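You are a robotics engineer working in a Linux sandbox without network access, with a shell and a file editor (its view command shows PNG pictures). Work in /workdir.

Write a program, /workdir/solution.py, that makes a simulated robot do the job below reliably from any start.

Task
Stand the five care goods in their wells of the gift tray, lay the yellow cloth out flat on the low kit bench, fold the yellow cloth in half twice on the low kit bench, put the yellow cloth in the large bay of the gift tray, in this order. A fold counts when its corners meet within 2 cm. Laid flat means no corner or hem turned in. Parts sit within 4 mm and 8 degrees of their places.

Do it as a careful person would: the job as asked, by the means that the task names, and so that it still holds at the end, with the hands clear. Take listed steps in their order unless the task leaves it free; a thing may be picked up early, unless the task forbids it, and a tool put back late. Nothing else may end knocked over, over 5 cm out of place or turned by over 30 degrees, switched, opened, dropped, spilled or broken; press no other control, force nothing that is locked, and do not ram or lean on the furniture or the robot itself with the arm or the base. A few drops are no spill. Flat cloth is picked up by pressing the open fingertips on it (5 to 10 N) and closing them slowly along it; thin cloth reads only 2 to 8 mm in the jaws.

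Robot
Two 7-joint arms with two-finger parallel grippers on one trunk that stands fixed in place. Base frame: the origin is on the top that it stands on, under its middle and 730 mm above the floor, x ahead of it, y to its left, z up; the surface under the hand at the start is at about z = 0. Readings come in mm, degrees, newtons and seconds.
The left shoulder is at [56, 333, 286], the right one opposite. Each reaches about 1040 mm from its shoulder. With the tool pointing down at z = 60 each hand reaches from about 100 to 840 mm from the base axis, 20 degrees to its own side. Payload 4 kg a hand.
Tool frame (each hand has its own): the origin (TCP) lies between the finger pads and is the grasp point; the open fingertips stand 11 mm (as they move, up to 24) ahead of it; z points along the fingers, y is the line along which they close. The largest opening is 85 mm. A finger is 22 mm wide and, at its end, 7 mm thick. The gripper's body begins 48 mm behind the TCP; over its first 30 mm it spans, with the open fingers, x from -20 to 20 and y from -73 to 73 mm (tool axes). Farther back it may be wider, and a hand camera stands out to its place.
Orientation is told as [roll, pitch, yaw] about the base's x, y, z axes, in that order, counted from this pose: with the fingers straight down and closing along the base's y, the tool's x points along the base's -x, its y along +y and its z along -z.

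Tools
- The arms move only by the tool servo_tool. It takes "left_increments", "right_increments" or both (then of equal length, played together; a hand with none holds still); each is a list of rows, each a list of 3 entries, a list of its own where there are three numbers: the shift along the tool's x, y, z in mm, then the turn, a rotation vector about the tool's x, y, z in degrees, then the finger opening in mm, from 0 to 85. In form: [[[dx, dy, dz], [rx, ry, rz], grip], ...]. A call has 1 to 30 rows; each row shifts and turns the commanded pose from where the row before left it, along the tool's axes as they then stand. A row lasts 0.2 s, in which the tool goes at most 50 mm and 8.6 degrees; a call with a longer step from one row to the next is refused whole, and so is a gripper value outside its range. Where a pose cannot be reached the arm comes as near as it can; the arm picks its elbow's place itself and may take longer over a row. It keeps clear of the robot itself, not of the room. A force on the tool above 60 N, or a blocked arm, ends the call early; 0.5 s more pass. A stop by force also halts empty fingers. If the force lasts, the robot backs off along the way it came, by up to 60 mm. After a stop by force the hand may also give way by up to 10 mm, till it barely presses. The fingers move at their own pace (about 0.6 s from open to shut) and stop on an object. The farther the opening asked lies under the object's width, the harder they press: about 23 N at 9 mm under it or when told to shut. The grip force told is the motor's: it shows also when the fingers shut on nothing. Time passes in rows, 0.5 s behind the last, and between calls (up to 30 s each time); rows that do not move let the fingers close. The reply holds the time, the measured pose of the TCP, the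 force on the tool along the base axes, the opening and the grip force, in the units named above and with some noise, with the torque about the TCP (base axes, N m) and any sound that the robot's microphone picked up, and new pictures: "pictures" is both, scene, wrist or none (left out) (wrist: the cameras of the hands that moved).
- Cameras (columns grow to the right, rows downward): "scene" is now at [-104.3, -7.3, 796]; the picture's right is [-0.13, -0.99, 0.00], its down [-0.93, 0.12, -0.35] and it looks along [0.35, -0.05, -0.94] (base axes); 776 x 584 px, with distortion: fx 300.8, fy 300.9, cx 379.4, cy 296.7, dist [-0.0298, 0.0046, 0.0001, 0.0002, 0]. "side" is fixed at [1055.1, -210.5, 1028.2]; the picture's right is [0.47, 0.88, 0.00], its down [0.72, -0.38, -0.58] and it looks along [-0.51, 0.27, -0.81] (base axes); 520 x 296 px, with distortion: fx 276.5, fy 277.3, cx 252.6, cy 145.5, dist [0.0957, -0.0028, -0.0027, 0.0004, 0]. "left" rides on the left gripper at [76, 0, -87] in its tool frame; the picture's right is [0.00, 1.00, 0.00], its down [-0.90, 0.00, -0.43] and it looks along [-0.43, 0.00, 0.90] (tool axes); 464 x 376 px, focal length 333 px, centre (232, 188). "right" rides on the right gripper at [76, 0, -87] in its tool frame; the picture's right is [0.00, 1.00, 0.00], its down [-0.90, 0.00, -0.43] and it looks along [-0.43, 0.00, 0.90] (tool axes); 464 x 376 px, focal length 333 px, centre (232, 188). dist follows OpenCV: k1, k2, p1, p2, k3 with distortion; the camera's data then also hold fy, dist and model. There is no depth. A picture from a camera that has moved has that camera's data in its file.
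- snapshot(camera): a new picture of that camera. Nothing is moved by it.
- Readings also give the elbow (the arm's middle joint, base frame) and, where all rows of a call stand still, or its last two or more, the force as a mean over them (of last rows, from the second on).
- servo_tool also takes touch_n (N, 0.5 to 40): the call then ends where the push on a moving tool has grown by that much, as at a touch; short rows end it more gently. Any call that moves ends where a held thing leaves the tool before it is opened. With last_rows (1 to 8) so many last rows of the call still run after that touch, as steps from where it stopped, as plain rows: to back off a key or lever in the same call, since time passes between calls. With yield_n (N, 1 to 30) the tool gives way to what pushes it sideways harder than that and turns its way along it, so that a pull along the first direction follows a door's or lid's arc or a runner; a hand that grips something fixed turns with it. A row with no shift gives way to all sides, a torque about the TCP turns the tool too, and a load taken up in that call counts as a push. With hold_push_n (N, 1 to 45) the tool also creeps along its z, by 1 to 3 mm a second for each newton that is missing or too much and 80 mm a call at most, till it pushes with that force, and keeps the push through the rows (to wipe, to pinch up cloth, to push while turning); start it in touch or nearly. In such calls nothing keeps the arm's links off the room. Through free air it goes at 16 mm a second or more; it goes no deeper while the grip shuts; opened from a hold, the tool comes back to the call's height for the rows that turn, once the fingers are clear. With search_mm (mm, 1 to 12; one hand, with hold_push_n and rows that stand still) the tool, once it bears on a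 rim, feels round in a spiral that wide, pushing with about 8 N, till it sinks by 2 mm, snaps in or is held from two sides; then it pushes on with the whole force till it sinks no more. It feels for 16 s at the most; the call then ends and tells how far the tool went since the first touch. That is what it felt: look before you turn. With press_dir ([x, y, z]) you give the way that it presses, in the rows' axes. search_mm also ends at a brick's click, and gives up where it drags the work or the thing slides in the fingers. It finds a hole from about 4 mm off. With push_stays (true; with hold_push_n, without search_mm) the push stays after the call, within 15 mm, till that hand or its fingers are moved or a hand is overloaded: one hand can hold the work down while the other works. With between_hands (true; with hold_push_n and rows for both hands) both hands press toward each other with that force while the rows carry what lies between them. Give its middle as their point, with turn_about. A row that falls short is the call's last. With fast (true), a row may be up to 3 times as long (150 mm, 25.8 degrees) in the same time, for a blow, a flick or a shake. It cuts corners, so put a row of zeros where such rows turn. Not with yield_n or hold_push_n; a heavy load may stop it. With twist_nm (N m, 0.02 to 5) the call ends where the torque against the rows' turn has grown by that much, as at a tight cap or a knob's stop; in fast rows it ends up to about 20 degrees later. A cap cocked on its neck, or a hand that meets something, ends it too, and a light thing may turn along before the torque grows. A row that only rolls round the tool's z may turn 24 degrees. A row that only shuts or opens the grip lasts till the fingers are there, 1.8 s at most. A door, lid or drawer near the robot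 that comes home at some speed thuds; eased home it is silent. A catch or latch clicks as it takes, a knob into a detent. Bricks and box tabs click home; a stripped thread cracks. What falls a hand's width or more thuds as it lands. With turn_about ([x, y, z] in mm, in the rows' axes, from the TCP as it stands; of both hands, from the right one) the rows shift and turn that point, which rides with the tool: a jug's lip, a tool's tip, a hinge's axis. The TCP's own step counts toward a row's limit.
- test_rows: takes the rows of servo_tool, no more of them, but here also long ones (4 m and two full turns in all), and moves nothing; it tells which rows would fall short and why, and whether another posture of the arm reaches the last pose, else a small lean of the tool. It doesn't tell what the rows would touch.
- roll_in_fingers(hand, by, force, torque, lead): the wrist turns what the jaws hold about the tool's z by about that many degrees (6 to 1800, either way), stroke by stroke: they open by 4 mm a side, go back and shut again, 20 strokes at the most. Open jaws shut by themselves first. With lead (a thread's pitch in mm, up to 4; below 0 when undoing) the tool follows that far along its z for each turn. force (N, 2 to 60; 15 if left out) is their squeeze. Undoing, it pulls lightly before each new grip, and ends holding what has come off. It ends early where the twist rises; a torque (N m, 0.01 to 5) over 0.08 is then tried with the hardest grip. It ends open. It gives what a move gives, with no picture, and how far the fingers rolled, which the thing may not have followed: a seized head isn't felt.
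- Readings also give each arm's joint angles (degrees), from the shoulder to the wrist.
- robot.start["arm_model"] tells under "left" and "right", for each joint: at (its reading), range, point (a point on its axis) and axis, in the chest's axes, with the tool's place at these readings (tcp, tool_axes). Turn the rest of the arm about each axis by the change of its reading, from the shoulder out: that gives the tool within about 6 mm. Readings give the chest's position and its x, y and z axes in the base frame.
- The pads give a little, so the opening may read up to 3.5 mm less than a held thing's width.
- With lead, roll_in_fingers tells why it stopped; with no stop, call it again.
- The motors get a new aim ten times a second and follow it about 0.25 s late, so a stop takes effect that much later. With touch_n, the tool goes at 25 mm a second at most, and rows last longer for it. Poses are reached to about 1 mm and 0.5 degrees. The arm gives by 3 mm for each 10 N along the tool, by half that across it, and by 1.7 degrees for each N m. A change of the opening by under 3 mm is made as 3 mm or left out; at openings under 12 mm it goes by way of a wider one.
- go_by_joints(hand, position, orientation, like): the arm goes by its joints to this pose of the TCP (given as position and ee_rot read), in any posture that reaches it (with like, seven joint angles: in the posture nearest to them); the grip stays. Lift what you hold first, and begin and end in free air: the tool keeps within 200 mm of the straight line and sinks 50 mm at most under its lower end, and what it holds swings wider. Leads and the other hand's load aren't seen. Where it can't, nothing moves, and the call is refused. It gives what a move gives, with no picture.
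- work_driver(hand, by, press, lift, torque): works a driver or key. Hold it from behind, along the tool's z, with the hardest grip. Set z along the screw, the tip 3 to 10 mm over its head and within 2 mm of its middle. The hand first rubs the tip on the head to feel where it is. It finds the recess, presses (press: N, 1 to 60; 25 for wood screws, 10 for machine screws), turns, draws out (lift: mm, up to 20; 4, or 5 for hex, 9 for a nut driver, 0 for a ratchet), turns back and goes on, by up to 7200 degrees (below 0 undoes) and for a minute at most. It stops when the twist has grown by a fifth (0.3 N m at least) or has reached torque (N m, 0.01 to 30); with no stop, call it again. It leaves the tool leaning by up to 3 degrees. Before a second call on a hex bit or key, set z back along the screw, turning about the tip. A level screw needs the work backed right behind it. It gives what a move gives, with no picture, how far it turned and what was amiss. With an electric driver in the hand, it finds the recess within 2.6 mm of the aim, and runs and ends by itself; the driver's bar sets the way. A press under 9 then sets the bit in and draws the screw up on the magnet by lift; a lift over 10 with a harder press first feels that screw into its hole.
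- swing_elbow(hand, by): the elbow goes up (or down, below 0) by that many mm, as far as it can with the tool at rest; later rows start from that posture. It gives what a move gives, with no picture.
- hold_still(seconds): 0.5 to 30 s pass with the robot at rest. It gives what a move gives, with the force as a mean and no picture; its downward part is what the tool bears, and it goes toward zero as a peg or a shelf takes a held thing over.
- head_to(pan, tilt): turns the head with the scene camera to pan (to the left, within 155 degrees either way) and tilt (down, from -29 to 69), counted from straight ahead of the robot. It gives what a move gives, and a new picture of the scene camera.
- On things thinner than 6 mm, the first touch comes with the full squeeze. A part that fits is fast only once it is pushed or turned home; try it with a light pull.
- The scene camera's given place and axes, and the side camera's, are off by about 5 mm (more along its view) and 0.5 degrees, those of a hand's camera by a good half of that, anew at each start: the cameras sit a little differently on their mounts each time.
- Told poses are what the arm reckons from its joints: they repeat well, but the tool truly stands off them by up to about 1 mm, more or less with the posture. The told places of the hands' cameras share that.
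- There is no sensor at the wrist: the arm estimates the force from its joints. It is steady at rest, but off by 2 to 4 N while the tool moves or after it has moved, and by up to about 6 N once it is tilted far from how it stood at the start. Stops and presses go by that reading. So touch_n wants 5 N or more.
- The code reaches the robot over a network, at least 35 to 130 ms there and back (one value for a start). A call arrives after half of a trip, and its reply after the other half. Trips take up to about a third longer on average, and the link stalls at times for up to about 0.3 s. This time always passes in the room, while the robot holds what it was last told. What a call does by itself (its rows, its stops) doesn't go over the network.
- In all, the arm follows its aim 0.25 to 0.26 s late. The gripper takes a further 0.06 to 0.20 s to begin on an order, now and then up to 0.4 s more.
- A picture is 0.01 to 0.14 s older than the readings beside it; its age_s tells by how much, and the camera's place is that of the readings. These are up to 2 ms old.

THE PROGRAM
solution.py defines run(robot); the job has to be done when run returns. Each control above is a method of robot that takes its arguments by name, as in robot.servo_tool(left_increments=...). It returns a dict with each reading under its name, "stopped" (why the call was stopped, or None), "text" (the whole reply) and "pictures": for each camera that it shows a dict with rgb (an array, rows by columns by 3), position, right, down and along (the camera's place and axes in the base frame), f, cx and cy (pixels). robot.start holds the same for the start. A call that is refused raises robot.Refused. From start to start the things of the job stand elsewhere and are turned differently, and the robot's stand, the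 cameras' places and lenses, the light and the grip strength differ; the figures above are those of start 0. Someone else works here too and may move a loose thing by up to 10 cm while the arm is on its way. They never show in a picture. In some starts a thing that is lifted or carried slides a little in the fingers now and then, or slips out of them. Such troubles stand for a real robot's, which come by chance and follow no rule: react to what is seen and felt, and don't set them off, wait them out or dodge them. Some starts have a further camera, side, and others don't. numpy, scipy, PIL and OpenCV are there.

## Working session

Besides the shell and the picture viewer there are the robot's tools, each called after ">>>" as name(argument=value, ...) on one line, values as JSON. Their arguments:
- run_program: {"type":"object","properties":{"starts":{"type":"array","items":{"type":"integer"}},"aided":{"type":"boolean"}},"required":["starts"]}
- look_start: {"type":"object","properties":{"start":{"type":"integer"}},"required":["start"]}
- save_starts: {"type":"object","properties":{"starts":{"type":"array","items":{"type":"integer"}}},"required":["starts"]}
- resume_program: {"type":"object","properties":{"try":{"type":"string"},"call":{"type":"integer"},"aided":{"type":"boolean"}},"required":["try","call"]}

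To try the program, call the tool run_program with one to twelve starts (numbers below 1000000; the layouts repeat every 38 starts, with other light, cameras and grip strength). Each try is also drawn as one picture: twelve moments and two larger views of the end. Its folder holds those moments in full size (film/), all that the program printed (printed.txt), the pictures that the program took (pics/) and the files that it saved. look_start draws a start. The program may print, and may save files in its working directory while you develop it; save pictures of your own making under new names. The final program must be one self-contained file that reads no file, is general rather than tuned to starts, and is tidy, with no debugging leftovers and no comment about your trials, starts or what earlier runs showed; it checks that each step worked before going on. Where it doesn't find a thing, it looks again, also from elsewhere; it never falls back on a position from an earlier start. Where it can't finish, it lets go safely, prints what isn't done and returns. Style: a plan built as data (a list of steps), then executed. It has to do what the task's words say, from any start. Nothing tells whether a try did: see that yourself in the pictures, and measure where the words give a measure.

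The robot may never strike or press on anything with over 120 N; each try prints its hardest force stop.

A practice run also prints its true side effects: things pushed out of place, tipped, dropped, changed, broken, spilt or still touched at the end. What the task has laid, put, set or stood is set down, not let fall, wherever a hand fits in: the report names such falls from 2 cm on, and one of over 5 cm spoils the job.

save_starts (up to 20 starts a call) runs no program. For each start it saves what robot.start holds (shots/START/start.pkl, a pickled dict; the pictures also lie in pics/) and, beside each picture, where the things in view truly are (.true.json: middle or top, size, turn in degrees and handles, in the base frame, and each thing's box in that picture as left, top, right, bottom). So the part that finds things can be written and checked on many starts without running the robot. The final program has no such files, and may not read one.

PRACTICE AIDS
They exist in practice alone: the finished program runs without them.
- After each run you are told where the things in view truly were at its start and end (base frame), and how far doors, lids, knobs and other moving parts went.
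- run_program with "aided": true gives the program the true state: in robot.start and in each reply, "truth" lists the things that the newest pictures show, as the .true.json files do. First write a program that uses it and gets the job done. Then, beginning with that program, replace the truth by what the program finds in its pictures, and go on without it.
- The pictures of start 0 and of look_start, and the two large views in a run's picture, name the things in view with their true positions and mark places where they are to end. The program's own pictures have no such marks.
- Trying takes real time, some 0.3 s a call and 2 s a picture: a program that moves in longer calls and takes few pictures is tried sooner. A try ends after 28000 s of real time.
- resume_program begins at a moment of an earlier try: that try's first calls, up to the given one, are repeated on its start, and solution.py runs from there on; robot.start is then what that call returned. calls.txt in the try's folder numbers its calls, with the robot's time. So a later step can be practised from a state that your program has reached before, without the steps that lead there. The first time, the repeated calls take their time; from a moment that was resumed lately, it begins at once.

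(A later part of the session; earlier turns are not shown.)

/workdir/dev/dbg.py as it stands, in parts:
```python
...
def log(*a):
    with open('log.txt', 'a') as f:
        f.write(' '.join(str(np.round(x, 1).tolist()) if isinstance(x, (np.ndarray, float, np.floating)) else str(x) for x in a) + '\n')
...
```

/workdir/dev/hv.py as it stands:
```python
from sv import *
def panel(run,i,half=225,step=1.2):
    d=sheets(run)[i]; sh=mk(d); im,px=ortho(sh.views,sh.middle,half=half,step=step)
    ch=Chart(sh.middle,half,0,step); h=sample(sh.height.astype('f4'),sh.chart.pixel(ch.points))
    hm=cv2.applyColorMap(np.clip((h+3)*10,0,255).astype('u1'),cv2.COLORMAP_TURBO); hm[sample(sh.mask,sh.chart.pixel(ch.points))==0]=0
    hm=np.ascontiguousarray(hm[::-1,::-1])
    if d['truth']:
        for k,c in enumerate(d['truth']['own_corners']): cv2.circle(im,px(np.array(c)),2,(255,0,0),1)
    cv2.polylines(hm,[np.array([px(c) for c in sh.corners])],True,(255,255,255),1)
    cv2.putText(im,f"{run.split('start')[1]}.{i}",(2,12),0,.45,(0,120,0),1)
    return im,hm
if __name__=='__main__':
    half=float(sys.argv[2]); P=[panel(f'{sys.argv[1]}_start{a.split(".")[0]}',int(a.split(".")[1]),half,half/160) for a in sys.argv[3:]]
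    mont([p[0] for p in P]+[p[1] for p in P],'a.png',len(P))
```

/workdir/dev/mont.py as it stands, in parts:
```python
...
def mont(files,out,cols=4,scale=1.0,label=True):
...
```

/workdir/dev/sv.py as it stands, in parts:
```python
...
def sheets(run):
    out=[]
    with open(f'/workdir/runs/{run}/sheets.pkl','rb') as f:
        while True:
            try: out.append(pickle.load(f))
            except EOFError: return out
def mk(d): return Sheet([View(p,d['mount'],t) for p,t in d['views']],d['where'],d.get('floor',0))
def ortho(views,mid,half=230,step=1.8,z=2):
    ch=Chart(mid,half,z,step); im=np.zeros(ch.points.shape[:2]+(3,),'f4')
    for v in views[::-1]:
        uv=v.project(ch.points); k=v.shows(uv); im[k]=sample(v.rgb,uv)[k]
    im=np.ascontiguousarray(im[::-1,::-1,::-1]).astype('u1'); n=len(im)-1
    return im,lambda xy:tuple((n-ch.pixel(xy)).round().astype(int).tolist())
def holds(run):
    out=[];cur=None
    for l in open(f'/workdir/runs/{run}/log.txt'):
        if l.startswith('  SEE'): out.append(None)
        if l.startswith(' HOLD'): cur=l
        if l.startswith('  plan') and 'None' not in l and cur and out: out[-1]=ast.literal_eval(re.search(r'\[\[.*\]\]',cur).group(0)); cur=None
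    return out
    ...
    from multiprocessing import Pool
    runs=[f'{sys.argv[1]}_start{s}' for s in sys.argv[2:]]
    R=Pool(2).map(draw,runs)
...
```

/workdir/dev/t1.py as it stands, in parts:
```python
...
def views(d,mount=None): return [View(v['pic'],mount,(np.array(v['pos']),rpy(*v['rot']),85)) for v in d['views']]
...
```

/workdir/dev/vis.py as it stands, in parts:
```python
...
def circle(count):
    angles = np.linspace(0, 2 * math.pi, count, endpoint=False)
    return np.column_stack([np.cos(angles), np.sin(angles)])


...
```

>>> run_program(starts=[0,3,5,6,14,17,22,30,9,20], aided=true)

```text
start 0: the program ran to its end; ended at 263 s after 84 calls; force stops 0; side effects: none; picture: runs/019_start0/film.png
truly, at the start (base frame, mm): tin of table wax middle [458.0, 497.0, 22.0], turned 179.0 degrees; small oil bottle middle [564.0, 493.0, 17.0], turned -140.0 degrees; turned wax dauber middle [375.0, 619.0, 36.0], turned 57.0 degrees; blue filler stick middle [345.0, 651.0, 33.0], turned -49.0 degrees; red rubbing block middle [421.0, 690.0, 24.0], turned -90.0 degrees; yellow cloth middle [648.0, 372.0, 18.0], its own corners [[719.0, 419.0, 1.0], [616.0, 445.0, 1.0], [555.0, 298.0, 1.0], [738.0, 358.0, 5.0]], 29% lying open; low kit bench top [304.0, 92.0, 0.0], turned -135.0 degrees; large bay of the gift tray top [297.0, 396.0, 6.0], turned -135.0 degrees; care goods board middle [426.0, 592.0, 10.0], turned -136.0 degrees; gift tray middle [322.0, 371.0, 13.0], turned -135.0 degrees
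truly, at the end (base frame, mm): tin of table wax middle [458.0, 497.0, 22.0], turned 179.0 degrees; small oil bottle middle [564.0, 493.0, 17.0], turned -140.0 degrees; turned wax dauber middle [375.0, 619.0, 36.0], turned 57.0 degrees; blue filler stick middle [345.0, 651.0, 33.0], turned -49.0 degrees; red rubbing block middle [421.0, 690.0, 24.0], turned -90.0 degrees; yellow cloth middle [308.0, 418.0, 13.0], its own corners [[215.0, 446.0, 7.0], [257.0, 446.0, 14.0], [212.0, 433.0, 7.0], [215.0, 436.0, 7.0]], 25% lying open; low kit bench top [304.0, 92.0, 0.0], turned -135.0 degrees; large bay of the gift tray top [297.0, 396.0, 6.0], turned -135.0 degrees; gift tray middle [322.0, 371.0, 13.0], turned -135.0 degrees; care goods board middle [426.0, 592.0, 10.0], turned -136.0 degrees; rough oak board middle [42.0, -651.0, 61.0], turned 45.0 degrees
True [414, 16, 74, 47]

start 3: the program ran to its end; ended at 261 s after 87 calls; force stops 0; side effects: none; picture: runs/019_start3/film.png
truly, at the start (base frame, mm): tin of table wax middle [402.0, 505.0, 22.0], turned 16.0 degrees; small oil bottle middle [583.0, 576.0, 42.0], turned -30.0 degrees; turned wax dauber middle [328.0, 576.0, 36.0], turned -167.0 degrees; blue filler stick middle [521.0, 589.0, 33.0], turned -27.0 degrees; red rubbing block middle [477.0, 638.0, 24.0], turned -1.0 degrees; yellow cloth middle [650.0, 428.0, 19.0], its own corners [[725.0, 500.0, 1.0], [608.0, 488.0, 1.0], [572.0, 379.0, 13.0], [763.0, 394.0, 3.0]], 29% lying open; low kit bench top [304.0, 92.0, 0.0], turned -135.0 degrees; large bay of the gift tray top [297.0, 396.0, 6.0], turned -135.0 degrees; care goods board middle [435.0, 583.0, 10.0], turned -135.0 degrees; gift tray middle [322.0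, 371.0, 13.0], turned -135.0 degrees
truly, at the end (base frame, mm): tin of table wax middle [402.0, 505.0, 22.0], turned 16.0 degrees; small oil bottle middle [583.0, 576.0, 42.0], turned -30.0 degrees; turned wax dauber middle [328.0, 576.0, 36.0], turned -167.0 degrees; blue filler stick middle [521.0, 589.0, 33.0], turned -27.0 degrees; red rubbing block middle [477.0, 638.0, 24.0], turned -1.0 degrees; yellow cloth middle [318.0, 392.0, 12.0], its own corners [[224.0, 367.0, 7.0], [231.0, 441.0, 7.0], [220.0, 382.0, 13.0], [223.0, 355.0, 7.0]], 30% lying open; low kit bench top [304.0, 92.0, 0.0], turned -135.0 degrees; large bay of the gift tray top [297.0, 396.0, 6.0], turned -135.0 degrees; gift tray middle [322.0, 371.0, 13.0], turned -135.0 degrees; care goods board middle [435.0, 583.0, 10.0], turned -135.0 degrees; rough oak board middle [42.0, -651.0, 61.0], turned 45.0 degrees
True [413, 15, 61, 86]

start 5: the program ran to its end; ended at 255 s after 85 calls; force stops 0; side effects: none; picture: runs/019_start5/film.png
truly, at the start (base frame, mm): tin of table wax middle [481.0, 463.0, 19.0], turned 117.0 degrees; small oil bottle middle [463.0, 719.0, 42.0], turned 158.0 degrees; turned wax dauber middle [472.0, 581.0, 36.0], turned 100.0 degrees; blue filler stick middle [370.0, 538.0, 33.0], turned 68.0 degrees; red rubbing block middle [509.0, 655.0, 15.0], turned -136.0 degrees; yellow cloth middle [671.0, 348.0, 14.0], its own corners [[759.0, 429.0, 1.0], [618.0, 421.0, 1.0], [557.0, 255.0, 2.0], [739.0, 310.0, 1.0]], 37% lying open; low kit bench top [304.0, 92.0, 0.0], turned -135.0 degrees; large bay of the gift tray top [297.0, 396.0, 6.0], turned -135.0 degrees; care goods board middle [436.0, 576.0, 10.0], turned -133.0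 degrees; gift tray middle [322.0, 371.0, 13.0], turned -135.0 degrees
truly, at the end (base frame, mm): tin of table wax middle [481.0, 463.0, 19.0], turned 117.0 degrees; small oil bottle middle [463.0, 719.0, 42.0], turned 158.0 degrees; turned wax dauber middle [472.0, 581.0, 36.0], turned 100.0 degrees; blue filler stick middle [370.0, 538.0, 33.0], turned 68.0 degrees; red rubbing block middle [509.0, 655.0, 15.0], turned -136.0 degrees; yellow cloth middle [319.0, 402.0, 12.0], its own corners [[215.0, 380.0, 7.0], [223.0, 380.0, 7.0], [225.0, 429.0, 7.0], [234.0, 420.0, 19.0]], 27% lying open; low kit bench top [304.0, 92.0, 0.0], turned -135.0 degrees; large bay of the gift tray top [297.0, 396.0, 6.0], turned -135.0 degrees; gift tray middle [322.0, 371.0, 13.0], turned -135.0 degrees; care goods board middle [436.0, 576.0, 10.0], turned -133.0 degrees; rough oak board middle [42.0, -651.0, 61.0], turned 45.0 degrees
True [421, 22, 32, 50]

start 6: the program ran to its end; ended at 308 s after 107 calls; force stops 0; side effects: none; picture: runs/019_start6/film.png
truly, at the start (base frame, mm): tin of table wax middle [399.0, 472.0, 22.0], turned -136.0 degrees; small oil bottle middle [473.0, 539.0, 51.0], turned -136.0 degrees; turned wax dauber middle [436.0, 624.0, 36.0], turned -24.0 degrees; blue filler stick middle [337.0, 490.0, 33.0], turned -134.0 degrees; red rubbing block middle [335.0, 650.0, 22.0], turned 24.0 degrees; yellow cloth middle [636.0, 311.0, 16.0], its own corners [[719.0, 371.0, 5.0], [583.0, 370.0, 1.0], [580.0, 312.0, 31.0], [718.0, 260.0, 5.0]], 22% lying open; low kit bench top [269.0, 57.0, 0.0], turned -135.0 degrees; large bay of the gift tray top [262.0, 361.0, 6.0], turned -135.0 degrees; care goods board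 middle [390.0, 551.0, 10.0], turned -136.0 degrees; gift tray middle [286.0, 336.0, 13.0], turned -135.0 degrees
truly, at the end (base frame, mm): tin of table wax middle [399.0, 472.0, 22.0], turned -136.0 degrees; small oil bottle middle [473.0, 539.0, 51.0], turned -136.0 degrees; turned wax dauber middle [436.0, 624.0, 36.0], turned -24.0 degrees; blue filler stick middle [337.0, 490.0, 33.0], turned -134.0 degrees; red rubbing block middle [335.0, 650.0, 22.0], turned 24.0 degrees; yellow cloth middle [408.0, -60.0, 7.0], its own corners [[339.0, -27.0, 1.0], [362.0, 31.0, 1.0], [340.0, 14.0, 1.0], [311.0, -52.0, 1.0]], 31% lying open; low kit bench top [269.0, 57.0, 0.0], turned -135.0 degrees; large bay of the gift tray top [262.0, 361.0, 6.0], turned -135.0 degrees; rough oak board middle [7.0, -686.0, 61.0], turned 45.0 degrees; banding parts board middle [325.0, -170.0, -214.0], turned -135.0 degrees; oak pressure bar middle [389.0, -233.0, -205.0], turned -135.0 degrees; gift tray middle [286.0, 336.0, 13.0], turned -135.0 degrees
False [411, 19, 97]

start 14: the program ran to its end; ended at 212 s after 69 calls; force stops 0; side effects: none; picture: runs/019_start14/film.png
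truly, at the start (base frame, mm): tin of table wax middle [557.0, 553.0, 22.0], turned -173.0 degrees; small oil bottle middle [480.0, 637.0, 51.0], turned 32.0 degrees; turned wax dauber middle [366.0, 563.0, 36.0], turned 142.0 degrees; blue filler stick middle [399.0, 597.0, 33.0], turned 3.0 degrees; red rubbing block middle [434.0, 700.0, 21.0], turned -158.0 degrees; yellow cloth middle [623.0, 375.0, 15.0], its own corners [[701.0, 450.0, 3.0], [584.0, 419.0, 1.0], [522.0, 288.0, 1.0], [747.0, 353.0, 3.0]], 35% lying open; low kit bench top [304.0, 92.0, 0.0], turned -135.0 degrees; large bay of the gift tray top [297.0, 396.0, 6.0], turned -135.0 degrees; care goods board middle [448.0, 566.0, 10.0], turned -142.0 degrees; gift tray middle [322.0, 371.0, 13.0], turned -135.0 degrees
truly, at the end (base frame, mm): tin of table wax middle [557.0, 553.0, 22.0], turned -173.0 degrees; small oil bottle middle [480.0, 637.0, 51.0], turned 32.0 degrees; turned wax dauber middle [366.0, 563.0, 36.0], turned 142.0 degrees; blue filler stick middle [399.0, 597.0, 33.0], turned 3.0 degrees; red rubbing block middle [434.0, 700.0, 21.0], turned -158.0 degrees; yellow cloth middle [312.0, 412.0, 11.0], its own corners [[213.0, 431.0, 11.0], [227.0, 448.0, 7.0], [215.0, 416.0, 13.0], [218.0, 412.0, 7.0]], 27% lying open; low kit bench top [304.0, 92.0, 0.0], turned -135.0 degrees; large bay of the gift tray top [297.0, 396.0, 6.0], turned -135.0 degrees; gift tray middle [322.0, 371.0, 13.0], turned -135.0 degrees; care goods board middle [448.0, 566.0, 10.0], turned -142.0 degrees; rough oak board middle [42.0, -651.0, 61.0], turned 45.0 degrees
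True [417, 15, 33, 37]

start 17: the program ran to its end; ended at 266 s after 89 calls; force stops 0; side effects: none; picture: runs/019_start17/film.png
truly, at the start (base frame, mm): tin of table wax middle [409.0, 514.0, 22.0], turned 29.0 degrees; small oil bottle middle [583.0, 581.0, 42.0], turned 27.0 degrees; turned wax dauber middle [505.0, 413.0, 14.0], turned 48.0 degrees; blue filler stick middle [464.0, 598.0, 33.0], turned -136.0 degrees; red rubbing block middle [542.0, 646.0, 13.0], turned 23.0 degrees; yellow cloth middle [634.0, 384.0, 16.0], its own corners [[715.0, 446.0, 1.0], [596.0, 433.0, 1.0], [519.0, 257.0, 1.0], [715.0, 322.0, 2.0]], 37% lying open; low kit bench top [304.0, 92.0, 0.0], turned -135.0 degrees; large bay of the gift tray top [297.0, 396.0, 6.0], turned -135.0 degrees; gift tray middle [322.0, 371.0, 13.0], turned -135.0 degrees; care goods board middle [437.0, 578.0, 10.0], turned -136.0 degrees
truly, at the end (base frame, mm): tin of table wax middle [409.0, 514.0, 22.0], turned 29.0 degrees; small oil bottle middle [583.0, 581.0, 42.0], turned 27.0 degrees; turned wax dauber middle [505.0, 413.0, 14.0], turned 48.0 degrees; blue filler stick middle [464.0, 598.0, 33.0], turned -136.0 degrees; red rubbing block middle [542.0, 646.0, 13.0], turned 23.0 degrees; yellow cloth middle [312.0, 417.0, 13.0], its own corners [[223.0, 424.0, 9.0], [219.0, 412.0, 7.0], [216.0, 456.0, 7.0], [236.0, 477.0, 18.0]], 28% lying open; low kit bench top [304.0, 92.0, 0.0], turned -135.0 degrees; large bay of the gift tray top [297.0, 396.0, 6.0], turned -135.0 degrees; gift tray middle [322.0, 371.0, 13.0], turned -135.0 degrees; care goods board middle [437.0, 578.0, 10.0], turned -136.0 degrees; rough oak board middle [42.0,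 -651.0, 61.0], turned 45.0 degrees
True [423, 17, 33, 68]

start 22: the program ran to its end; ended at 221 s after 73 calls; force stops 0; side effects: none; picture: runs/019_start22/film.png
truly, at the start (base frame, mm): tin of table wax middle [482.0, 480.0, 19.0], turned 155.0 degrees; small oil bottle middle [604.0, 614.0, 17.0], turned -63.0 degrees; turned wax dauber middle [430.0, 684.0, 36.0], turned -168.0 degrees; blue filler stick middle [478.0, 585.0, 33.0], turned -44.0 degrees; red rubbing block middle [384.0, 508.0, 21.0], turned 57.0 degrees; yellow cloth middle [647.0, 413.0, 16.0], its own corners [[700.0, 495.0, 1.0], [602.0, 433.0, 1.0], [579.0, 312.0, 1.0], [767.0, 420.0, 2.0]], 32% lying open; low kit bench top [304.0, 92.0, 0.0], turned -135.0 degrees; large bay of the gift tray top [297.0, 396.0, 6.0], turned -135.0 degrees; care goods board middle [447.0, 589.0, 10.0], turned -150.0 degrees; gift tray middle [322.0, 371.0, 13.0], turned -135.0 degrees
truly, at the end (base frame, mm): tin of table wax middle [482.0, 480.0, 19.0], turned 155.0 degrees; small oil bottle middle [604.0, 614.0, 17.0], turned -63.0 degrees; turned wax dauber middle [430.0, 684.0, 36.0], turned -168.0 degrees; blue filler stick middle [478.0, 585.0, 33.0], turned -44.0 degrees; red rubbing block middle [384.0, 508.0, 21.0], turned 57.0 degrees; yellow cloth middle [386.0, -78.0, 8.0], its own corners [[340.0, 34.0, 4.0], [280.0, -146.0, 9.0], [305.0, -164.0, 1.0], [352.0, 31.0, 1.0]], 34% lying open; low kit bench top [304.0, 92.0, 0.0], turned -135.0 degrees; large bay of the gift tray top [297.0, 396.0, 6.0], turned -135.0 degrees; rough oak board middle [42.0, -651.0, 61.0], turned 45.0 degrees; banding parts board middle [361.0, -134.0, -214.0], turned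 -135.0 degrees; oak pressure bar middle [424.0, -198.0, -205.0], turned -135.0 degrees
False [419, 20, 201]

start 30: the program ran to its end; ended at 257 s after 84 calls; force stops 0; side effects: none; picture: runs/019_start30/film.png
truly, at the start (base frame, mm): tin of table wax middle [452.0, 464.0, 22.0], turned 153.0 degrees; small oil bottle middle [571.0, 590.0, 42.0], turned -30.0 degrees; turned wax dauber middle [392.0, 604.0, 36.0], turned -70.0 degrees; blue filler stick middle [494.0, 670.0, 24.0], turned 117.0 degrees; red rubbing block middle [296.0, 617.0, 13.0], turned -17.0 degrees; yellow cloth middle [667.0, 394.0, 18.0], its own corners [[714.0, 469.0, 1.0], [629.0, 400.0, 1.0], [611.0, 295.0, 1.0], [769.0, 431.0, 3.0]], 31% lying open; low kit bench top [304.0, 92.0, 0.0], turned -135.0 degrees; large bay of the gift tray top [297.0, 396.0, 6.0], turned -135.0 degrees; care goods board middle [435.0, 570.0, 10.0], turned -134.0 degrees; gift tray middle [322.0, 371.0, 13.0], turned -135.0 degrees
truly, at the end (base frame, mm): tin of table wax middle [452.0, 464.0, 22.0], turned 153.0 degrees; small oil bottle middle [571.0, 590.0, 42.0], turned -30.0 degrees; turned wax dauber middle [392.0, 604.0, 36.0], turned -70.0 degrees; blue filler stick middle [494.0, 670.0, 24.0], turned 117.0 degrees; red rubbing block middle [296.0, 617.0, 13.0], turned -17.0 degrees; yellow cloth middle [307.0, 421.0, 17.0], its own corners [[214.0, 445.0, 7.0], [215.0, 423.0, 18.0], [210.0, 433.0, 7.0], [247.0, 445.0, 7.0]], 24% lying open; low kit bench top [304.0, 92.0, 0.0], turned -135.0 degrees; large bay of the gift tray top [297.0, 396.0, 6.0], turned -135.0 degrees; gift tray middle [322.0, 371.0, 13.0], turned -135.0 degrees; care goods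 board middle [435.0, 570.0, 10.0], turned -134.0 degrees; rough oak board middle [42.0, -651.0, 61.0], turned 45.0 degrees
True [418, 20, 29, 40]

start 9: the program ran to its end; ended at 402 s after 132 calls; force stops 0; side effects: none; picture: runs/019_start9/film.png
truly, at the start (base frame, mm): tin of table wax middle [429.0, 494.0, 22.0], turned 15.0 degrees; small oil bottle middle [506.0, 514.0, 51.0], turned 29.0 degrees; turned wax dauber middle [390.0, 619.0, 36.0], turned 178.0 degrees; blue filler stick middle [377.0, 682.0, 24.0], turned -55.0 degrees; red rubbing block middle [336.0, 546.0, 15.0], turned -135.0 degrees; yellow cloth middle [674.0, 349.0, 16.0], its own corners [[760.0, 417.0, 2.0], [637.0, 401.0, 1.0], [556.0, 279.0, 13.0], [743.0, 306.0, 1.0]], 32% lying open; low kit bench top [304.0, 92.0, 0.0], turned -135.0 degrees; large bay of the gift tray top [297.0, 396.0, 6.0], turned -135.0 degrees; care goods board middle [448.0, 573.0, 10.0], turned -136.0 degrees; gift tray middle [322.0, 371.0, 13.0], turned -135.0 degrees
truly, at the end (base frame, mm): tin of table wax middle [429.0, 494.0, 22.0], turned 15.0 degrees; small oil bottle middle [506.0, 514.0, 51.0], turned 29.0 degrees; turned wax dauber middle [390.0, 619.0, 36.0], turned 178.0 degrees; blue filler stick middle [377.0, 682.0, 24.0], turned -55.0 degrees; red rubbing block middle [336.0, 546.0, 15.0], turned -135.0 degrees; yellow cloth middle [316.0, 414.0, 12.0], its own corners [[225.0, 425.0, 9.0], [238.0, 403.0, 7.0], [219.0, 442.0, 8.0], [269.0, 448.0, 7.0]], 28% lying open; low kit bench top [304.0, 92.0, 0.0], turned -135.0 degrees; large bay of the gift tray top [297.0, 396.0, 6.0], turned -135.0 degrees; gift tray middle [322.0, 371.0, 13.0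], turned -135.0 degrees; care goods board middle [448.0, 573.0, 10.0], turned -136.0 degrees; rough oak board middle [42.0, -651.0, 61.0], turned 45.0 degrees
True [412, 14, 24, 55]

start 20: the program ran to its end; ended at 285 s after 93 calls; force stops 0; side effects: none; picture: runs/019_start20/film.png
truly, at the start (base frame, mm): tin of table wax middle [430.0, 420.0, 20.0], turned -70.0 degrees; small oil bottle middle [399.0, 500.0, 51.0], turned 99.0 degrees; turned wax dauber middle [357.0, 606.0, 36.0], turned -53.0 degrees; blue filler stick middle [426.0, 572.0, 33.0], turned -137.0 degrees; red rubbing block middle [468.0, 625.0, 21.0], turned -59.0 degrees; yellow cloth middle [610.0, 325.0, 23.0], its own corners [[676.0, 389.0, 3.0], [554.0, 368.0, 1.0], [533.0, 292.0, 35.0], [700.0, 286.0, 3.0]], 21% lying open; low kit bench top [269.0, 57.0, 0.0], turned -135.0 degrees; large bay of the gift tray top [262.0, 361.0, 6.0], turned -135.0 degrees; care goods board middle [404.0, 548.0, 10.0], turned -133.0 degrees; gift tray middle [286.0, 336.0, 13.0], turned -135.0 degrees
truly, at the end (base frame, mm): tin of table wax middle [430.0, 420.0, 20.0], turned -70.0 degrees; small oil bottle middle [399.0, 500.0, 51.0], turned 99.0 degrees; turned wax dauber middle [357.0, 606.0, 36.0], turned -53.0 degrees; blue filler stick middle [426.0, 572.0, 33.0], turned -137.0 degrees; red rubbing block middle [468.0, 625.0, 21.0], turned -59.0 degrees; yellow cloth middle [274.0, 376.0, 11.0], its own corners [[172.0, 387.0, 7.0], [186.0, 398.0, 7.0], [176.0, 381.0, 7.0], [179.0, 375.0, 7.0]], 26% lying open; low kit bench top [269.0, 57.0, 0.0], turned -135.0 degrees; large bay of the gift tray top [262.0, 361.0, 6.0], turned -135.0 degrees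; gift tray middle [286.0, 336.0, 13.0], turned -135.0 degrees; care goods board middle [404.0, 548.0, 10.0], turned -133.0 degrees; rough oak board middle [7.0, -686.0, 61.0], turned 45.0 degrees
True [420, 11, 21, 24]
```

```bash
cd /workdir/dev; export OMP_NUM_THREADS=1 OPENBLAS_NUM_THREADS=1; for s in 0 3 5 6 14 17 22 30 9 20; do echo "$s: $(grep -E "^SHEET|  try|MISSED|STEP lay" ../runs/019_start$s/log.txt | sed '/STEP lay/q' | awk '/SHEET/{printf "%s ",$2} /try/{printf "%s ",$2} /MISSED/{printf "MISS "}')"; done
cat > t24.py <<'E'
from hv import *
from multiprocessing import Pool
def nflat(run): 
    n=0
    for l in open(f'/workdir/runs/{run}/log.txt'):
        n+=l.startswith('  SEE')
        if l.startswith('STEP lay'): return n
def job(a):
    run,k=a; i=nflat(run)-1+k; S=sheets(run)
    if i>=len(S): return np.zeros((241,241,3),'u1')
    d=S[i]; sh=mk(d); half=(210,170,120,130)[k]; im,px=ortho(sh.views[1:2],sh.middle,half=half,step=half/120,z=sh.floor+2)
    for j,c in enumerate(d['truth']['own_corners']): cv2.circle(im,px(np.array(c)),2,(255,0,0),1); cv2.putText(im,str(j),tuple(np.add(px(np.array(c)),(3,3)).tolist()),0,.35,(255,0,0),1)
    cv2.putText(im,run.split('start')[1],(2,12),0,.45,(0,120,0),1); return im
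if __name__=='__main__':
    runs=[f'{sys.argv[1]}_start{s}' for s in sys.argv[3:]]
    mont(Pool(2).map(job,[(r,int(k)) for k in sys.argv[2] for r in runs]),'a.png',len(runs))
E
python3 t24.py 019 0123 0 3 5 6 14 17 22 20
```

```text
0: 27 draw_out 93 hang 99 
3: 27 draw_out 75 hang 100 
5: 35 draw_out 83 hang 100 
6: 19 draw_out 29 hang MISS 29 hang hang 57 hang 97 
14: 33 draw_out 100 
17: 35 draw_out 69 hang 100 
22: 30 hang draw_out 42 hang 99 
30: 29 draw_out 44 hang 97 
9: 30 draw_out 75 hang hang draw_out 57 hang 45 hang 88 hang 99 
20: 18 draw_out 39 draw_out 43 hang 101 
```

View /workdir/dev/a.png

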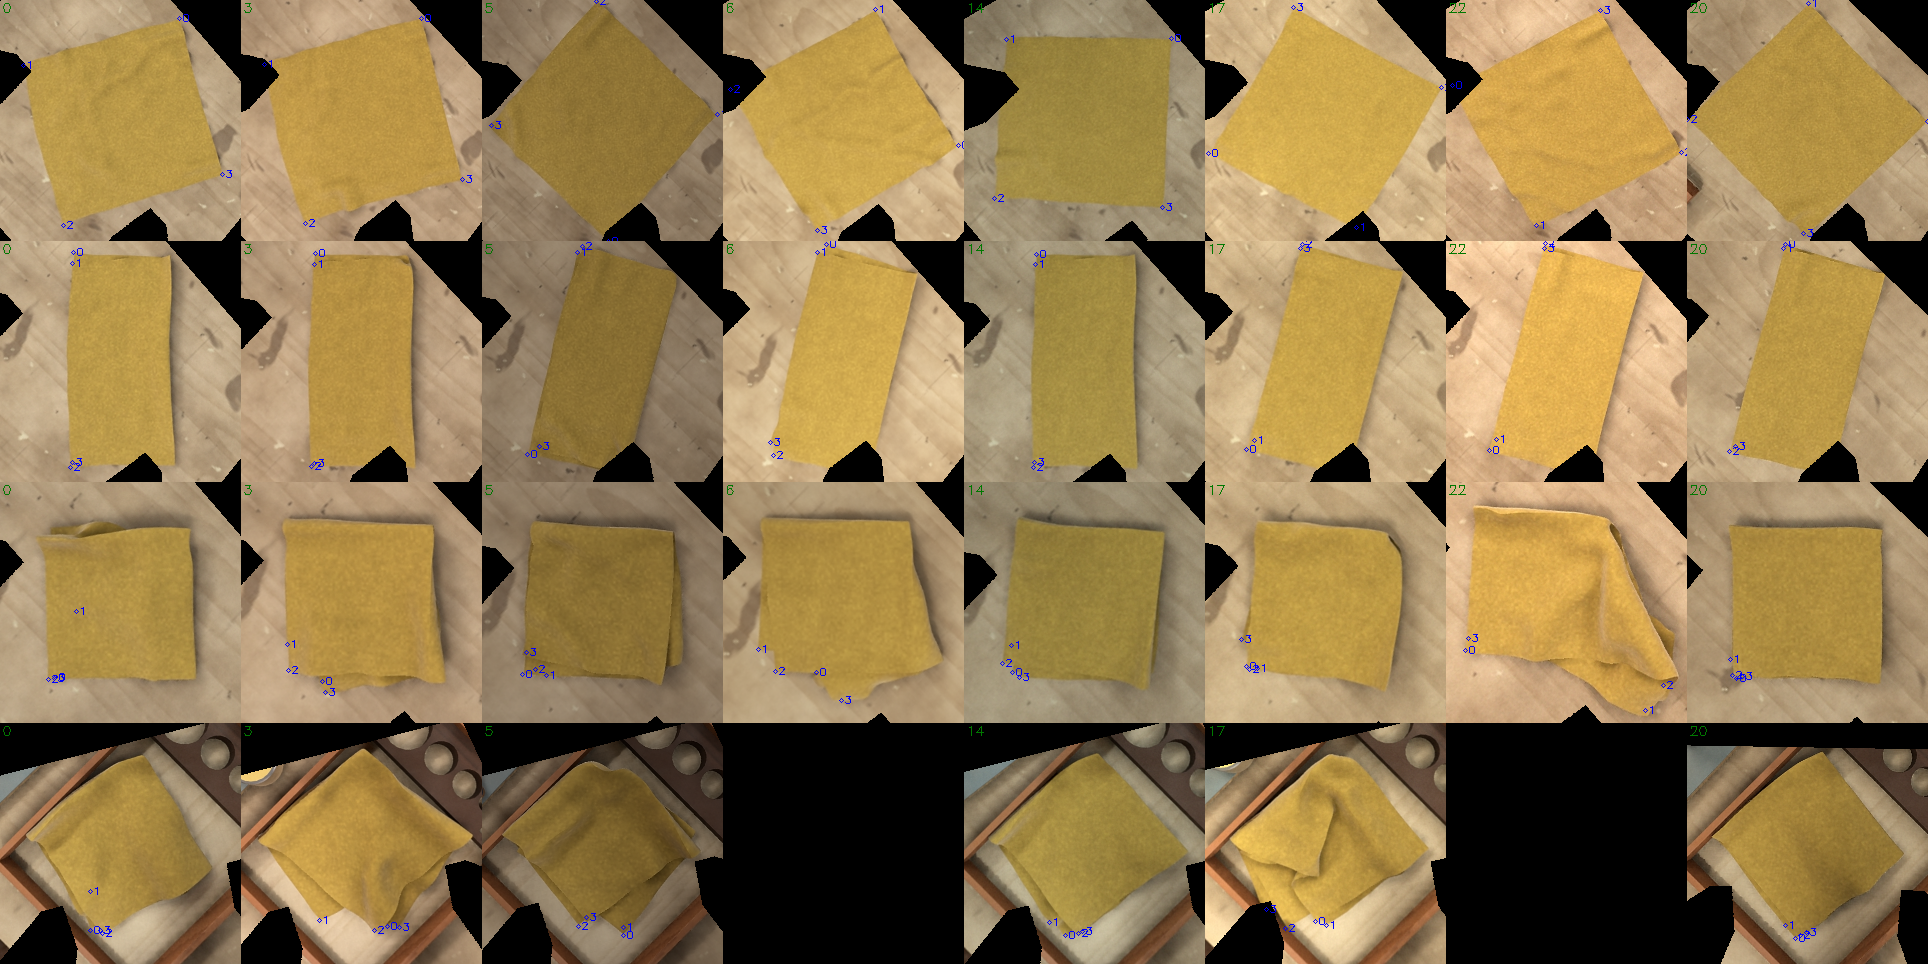

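```bash
cd /workdir; ls dev; wc -l dev/*.py | tail -50
```

```text
a.png
b.png
base.py
base0.py
cloth.py
cloth_old.py
cols.pkl
data.py
dbg.py
ed.py
find.py
goods.py
hv.py
last.sh
mk.sh
mock.py
mont.py
poses.pkl
rv.py
sheet.py
sheet_old.py
sv.py
t1.py
t10.py
t11.py
t12.py
t13.py
t14.py
t15.py
t16.py
t17.py
t18.py
t19.py
t2.py
t20.py
t21.py
t22.py
t23.py
t24.py
t3.py
t4.py
t5.py
t6.py
t7.py
t8.py
t9.py
tips.pkl
truth.py
vis.py
x1.py
x2.py
x3.py
x4.py
x5.py
x6.py
x7.py
xlib.py
    72 dev/base0.py
   387 dev/cloth.py
   247 dev/cloth_old.py
    17 dev/data.py
    40 dev/dbg.py
     4 dev/ed.py
   149 dev/find.py
   403 dev/goods.py
    14 dev/hv.py
    30 dev/mock.py
    15 dev/mont.py
    14 dev/rv.py
   136 dev/sheet.py
   108 dev/sheet_old.py
    39 dev/sv.py
    31 dev/t1.py
    16 dev/t10.py
    30 dev/t11.py
    15 dev/t12.py
     9 dev/t13.py
    13 dev/t14.py
    10 dev/t15.py
    18 dev/t16.py
     7 dev/t17.py
    29 dev/t18.py
    10 dev/t19.py
    12 dev/t2.py
    15 dev/t20.py
    13 dev/t21.py
    14 dev/t22.py
    10 dev/t23.py
    16 dev/t24.py
    46 dev/t3.py
    11 dev/t4.py
     8 dev/t5.py
    13 dev/t6.py
    34 dev/t7.py
     9 dev/t8.py
    25 dev/t9.py
     7 dev/truth.py
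   380 dev/vis.py
    33 dev/x1.py
    13 dev/x2.py
    22 dev/x3.py
     4 dev/x4.py
     5 dev/x5.py
    83 dev/x6.py
    11 dev/x7.py
    66 dev/xlib.py
  2901 total
```

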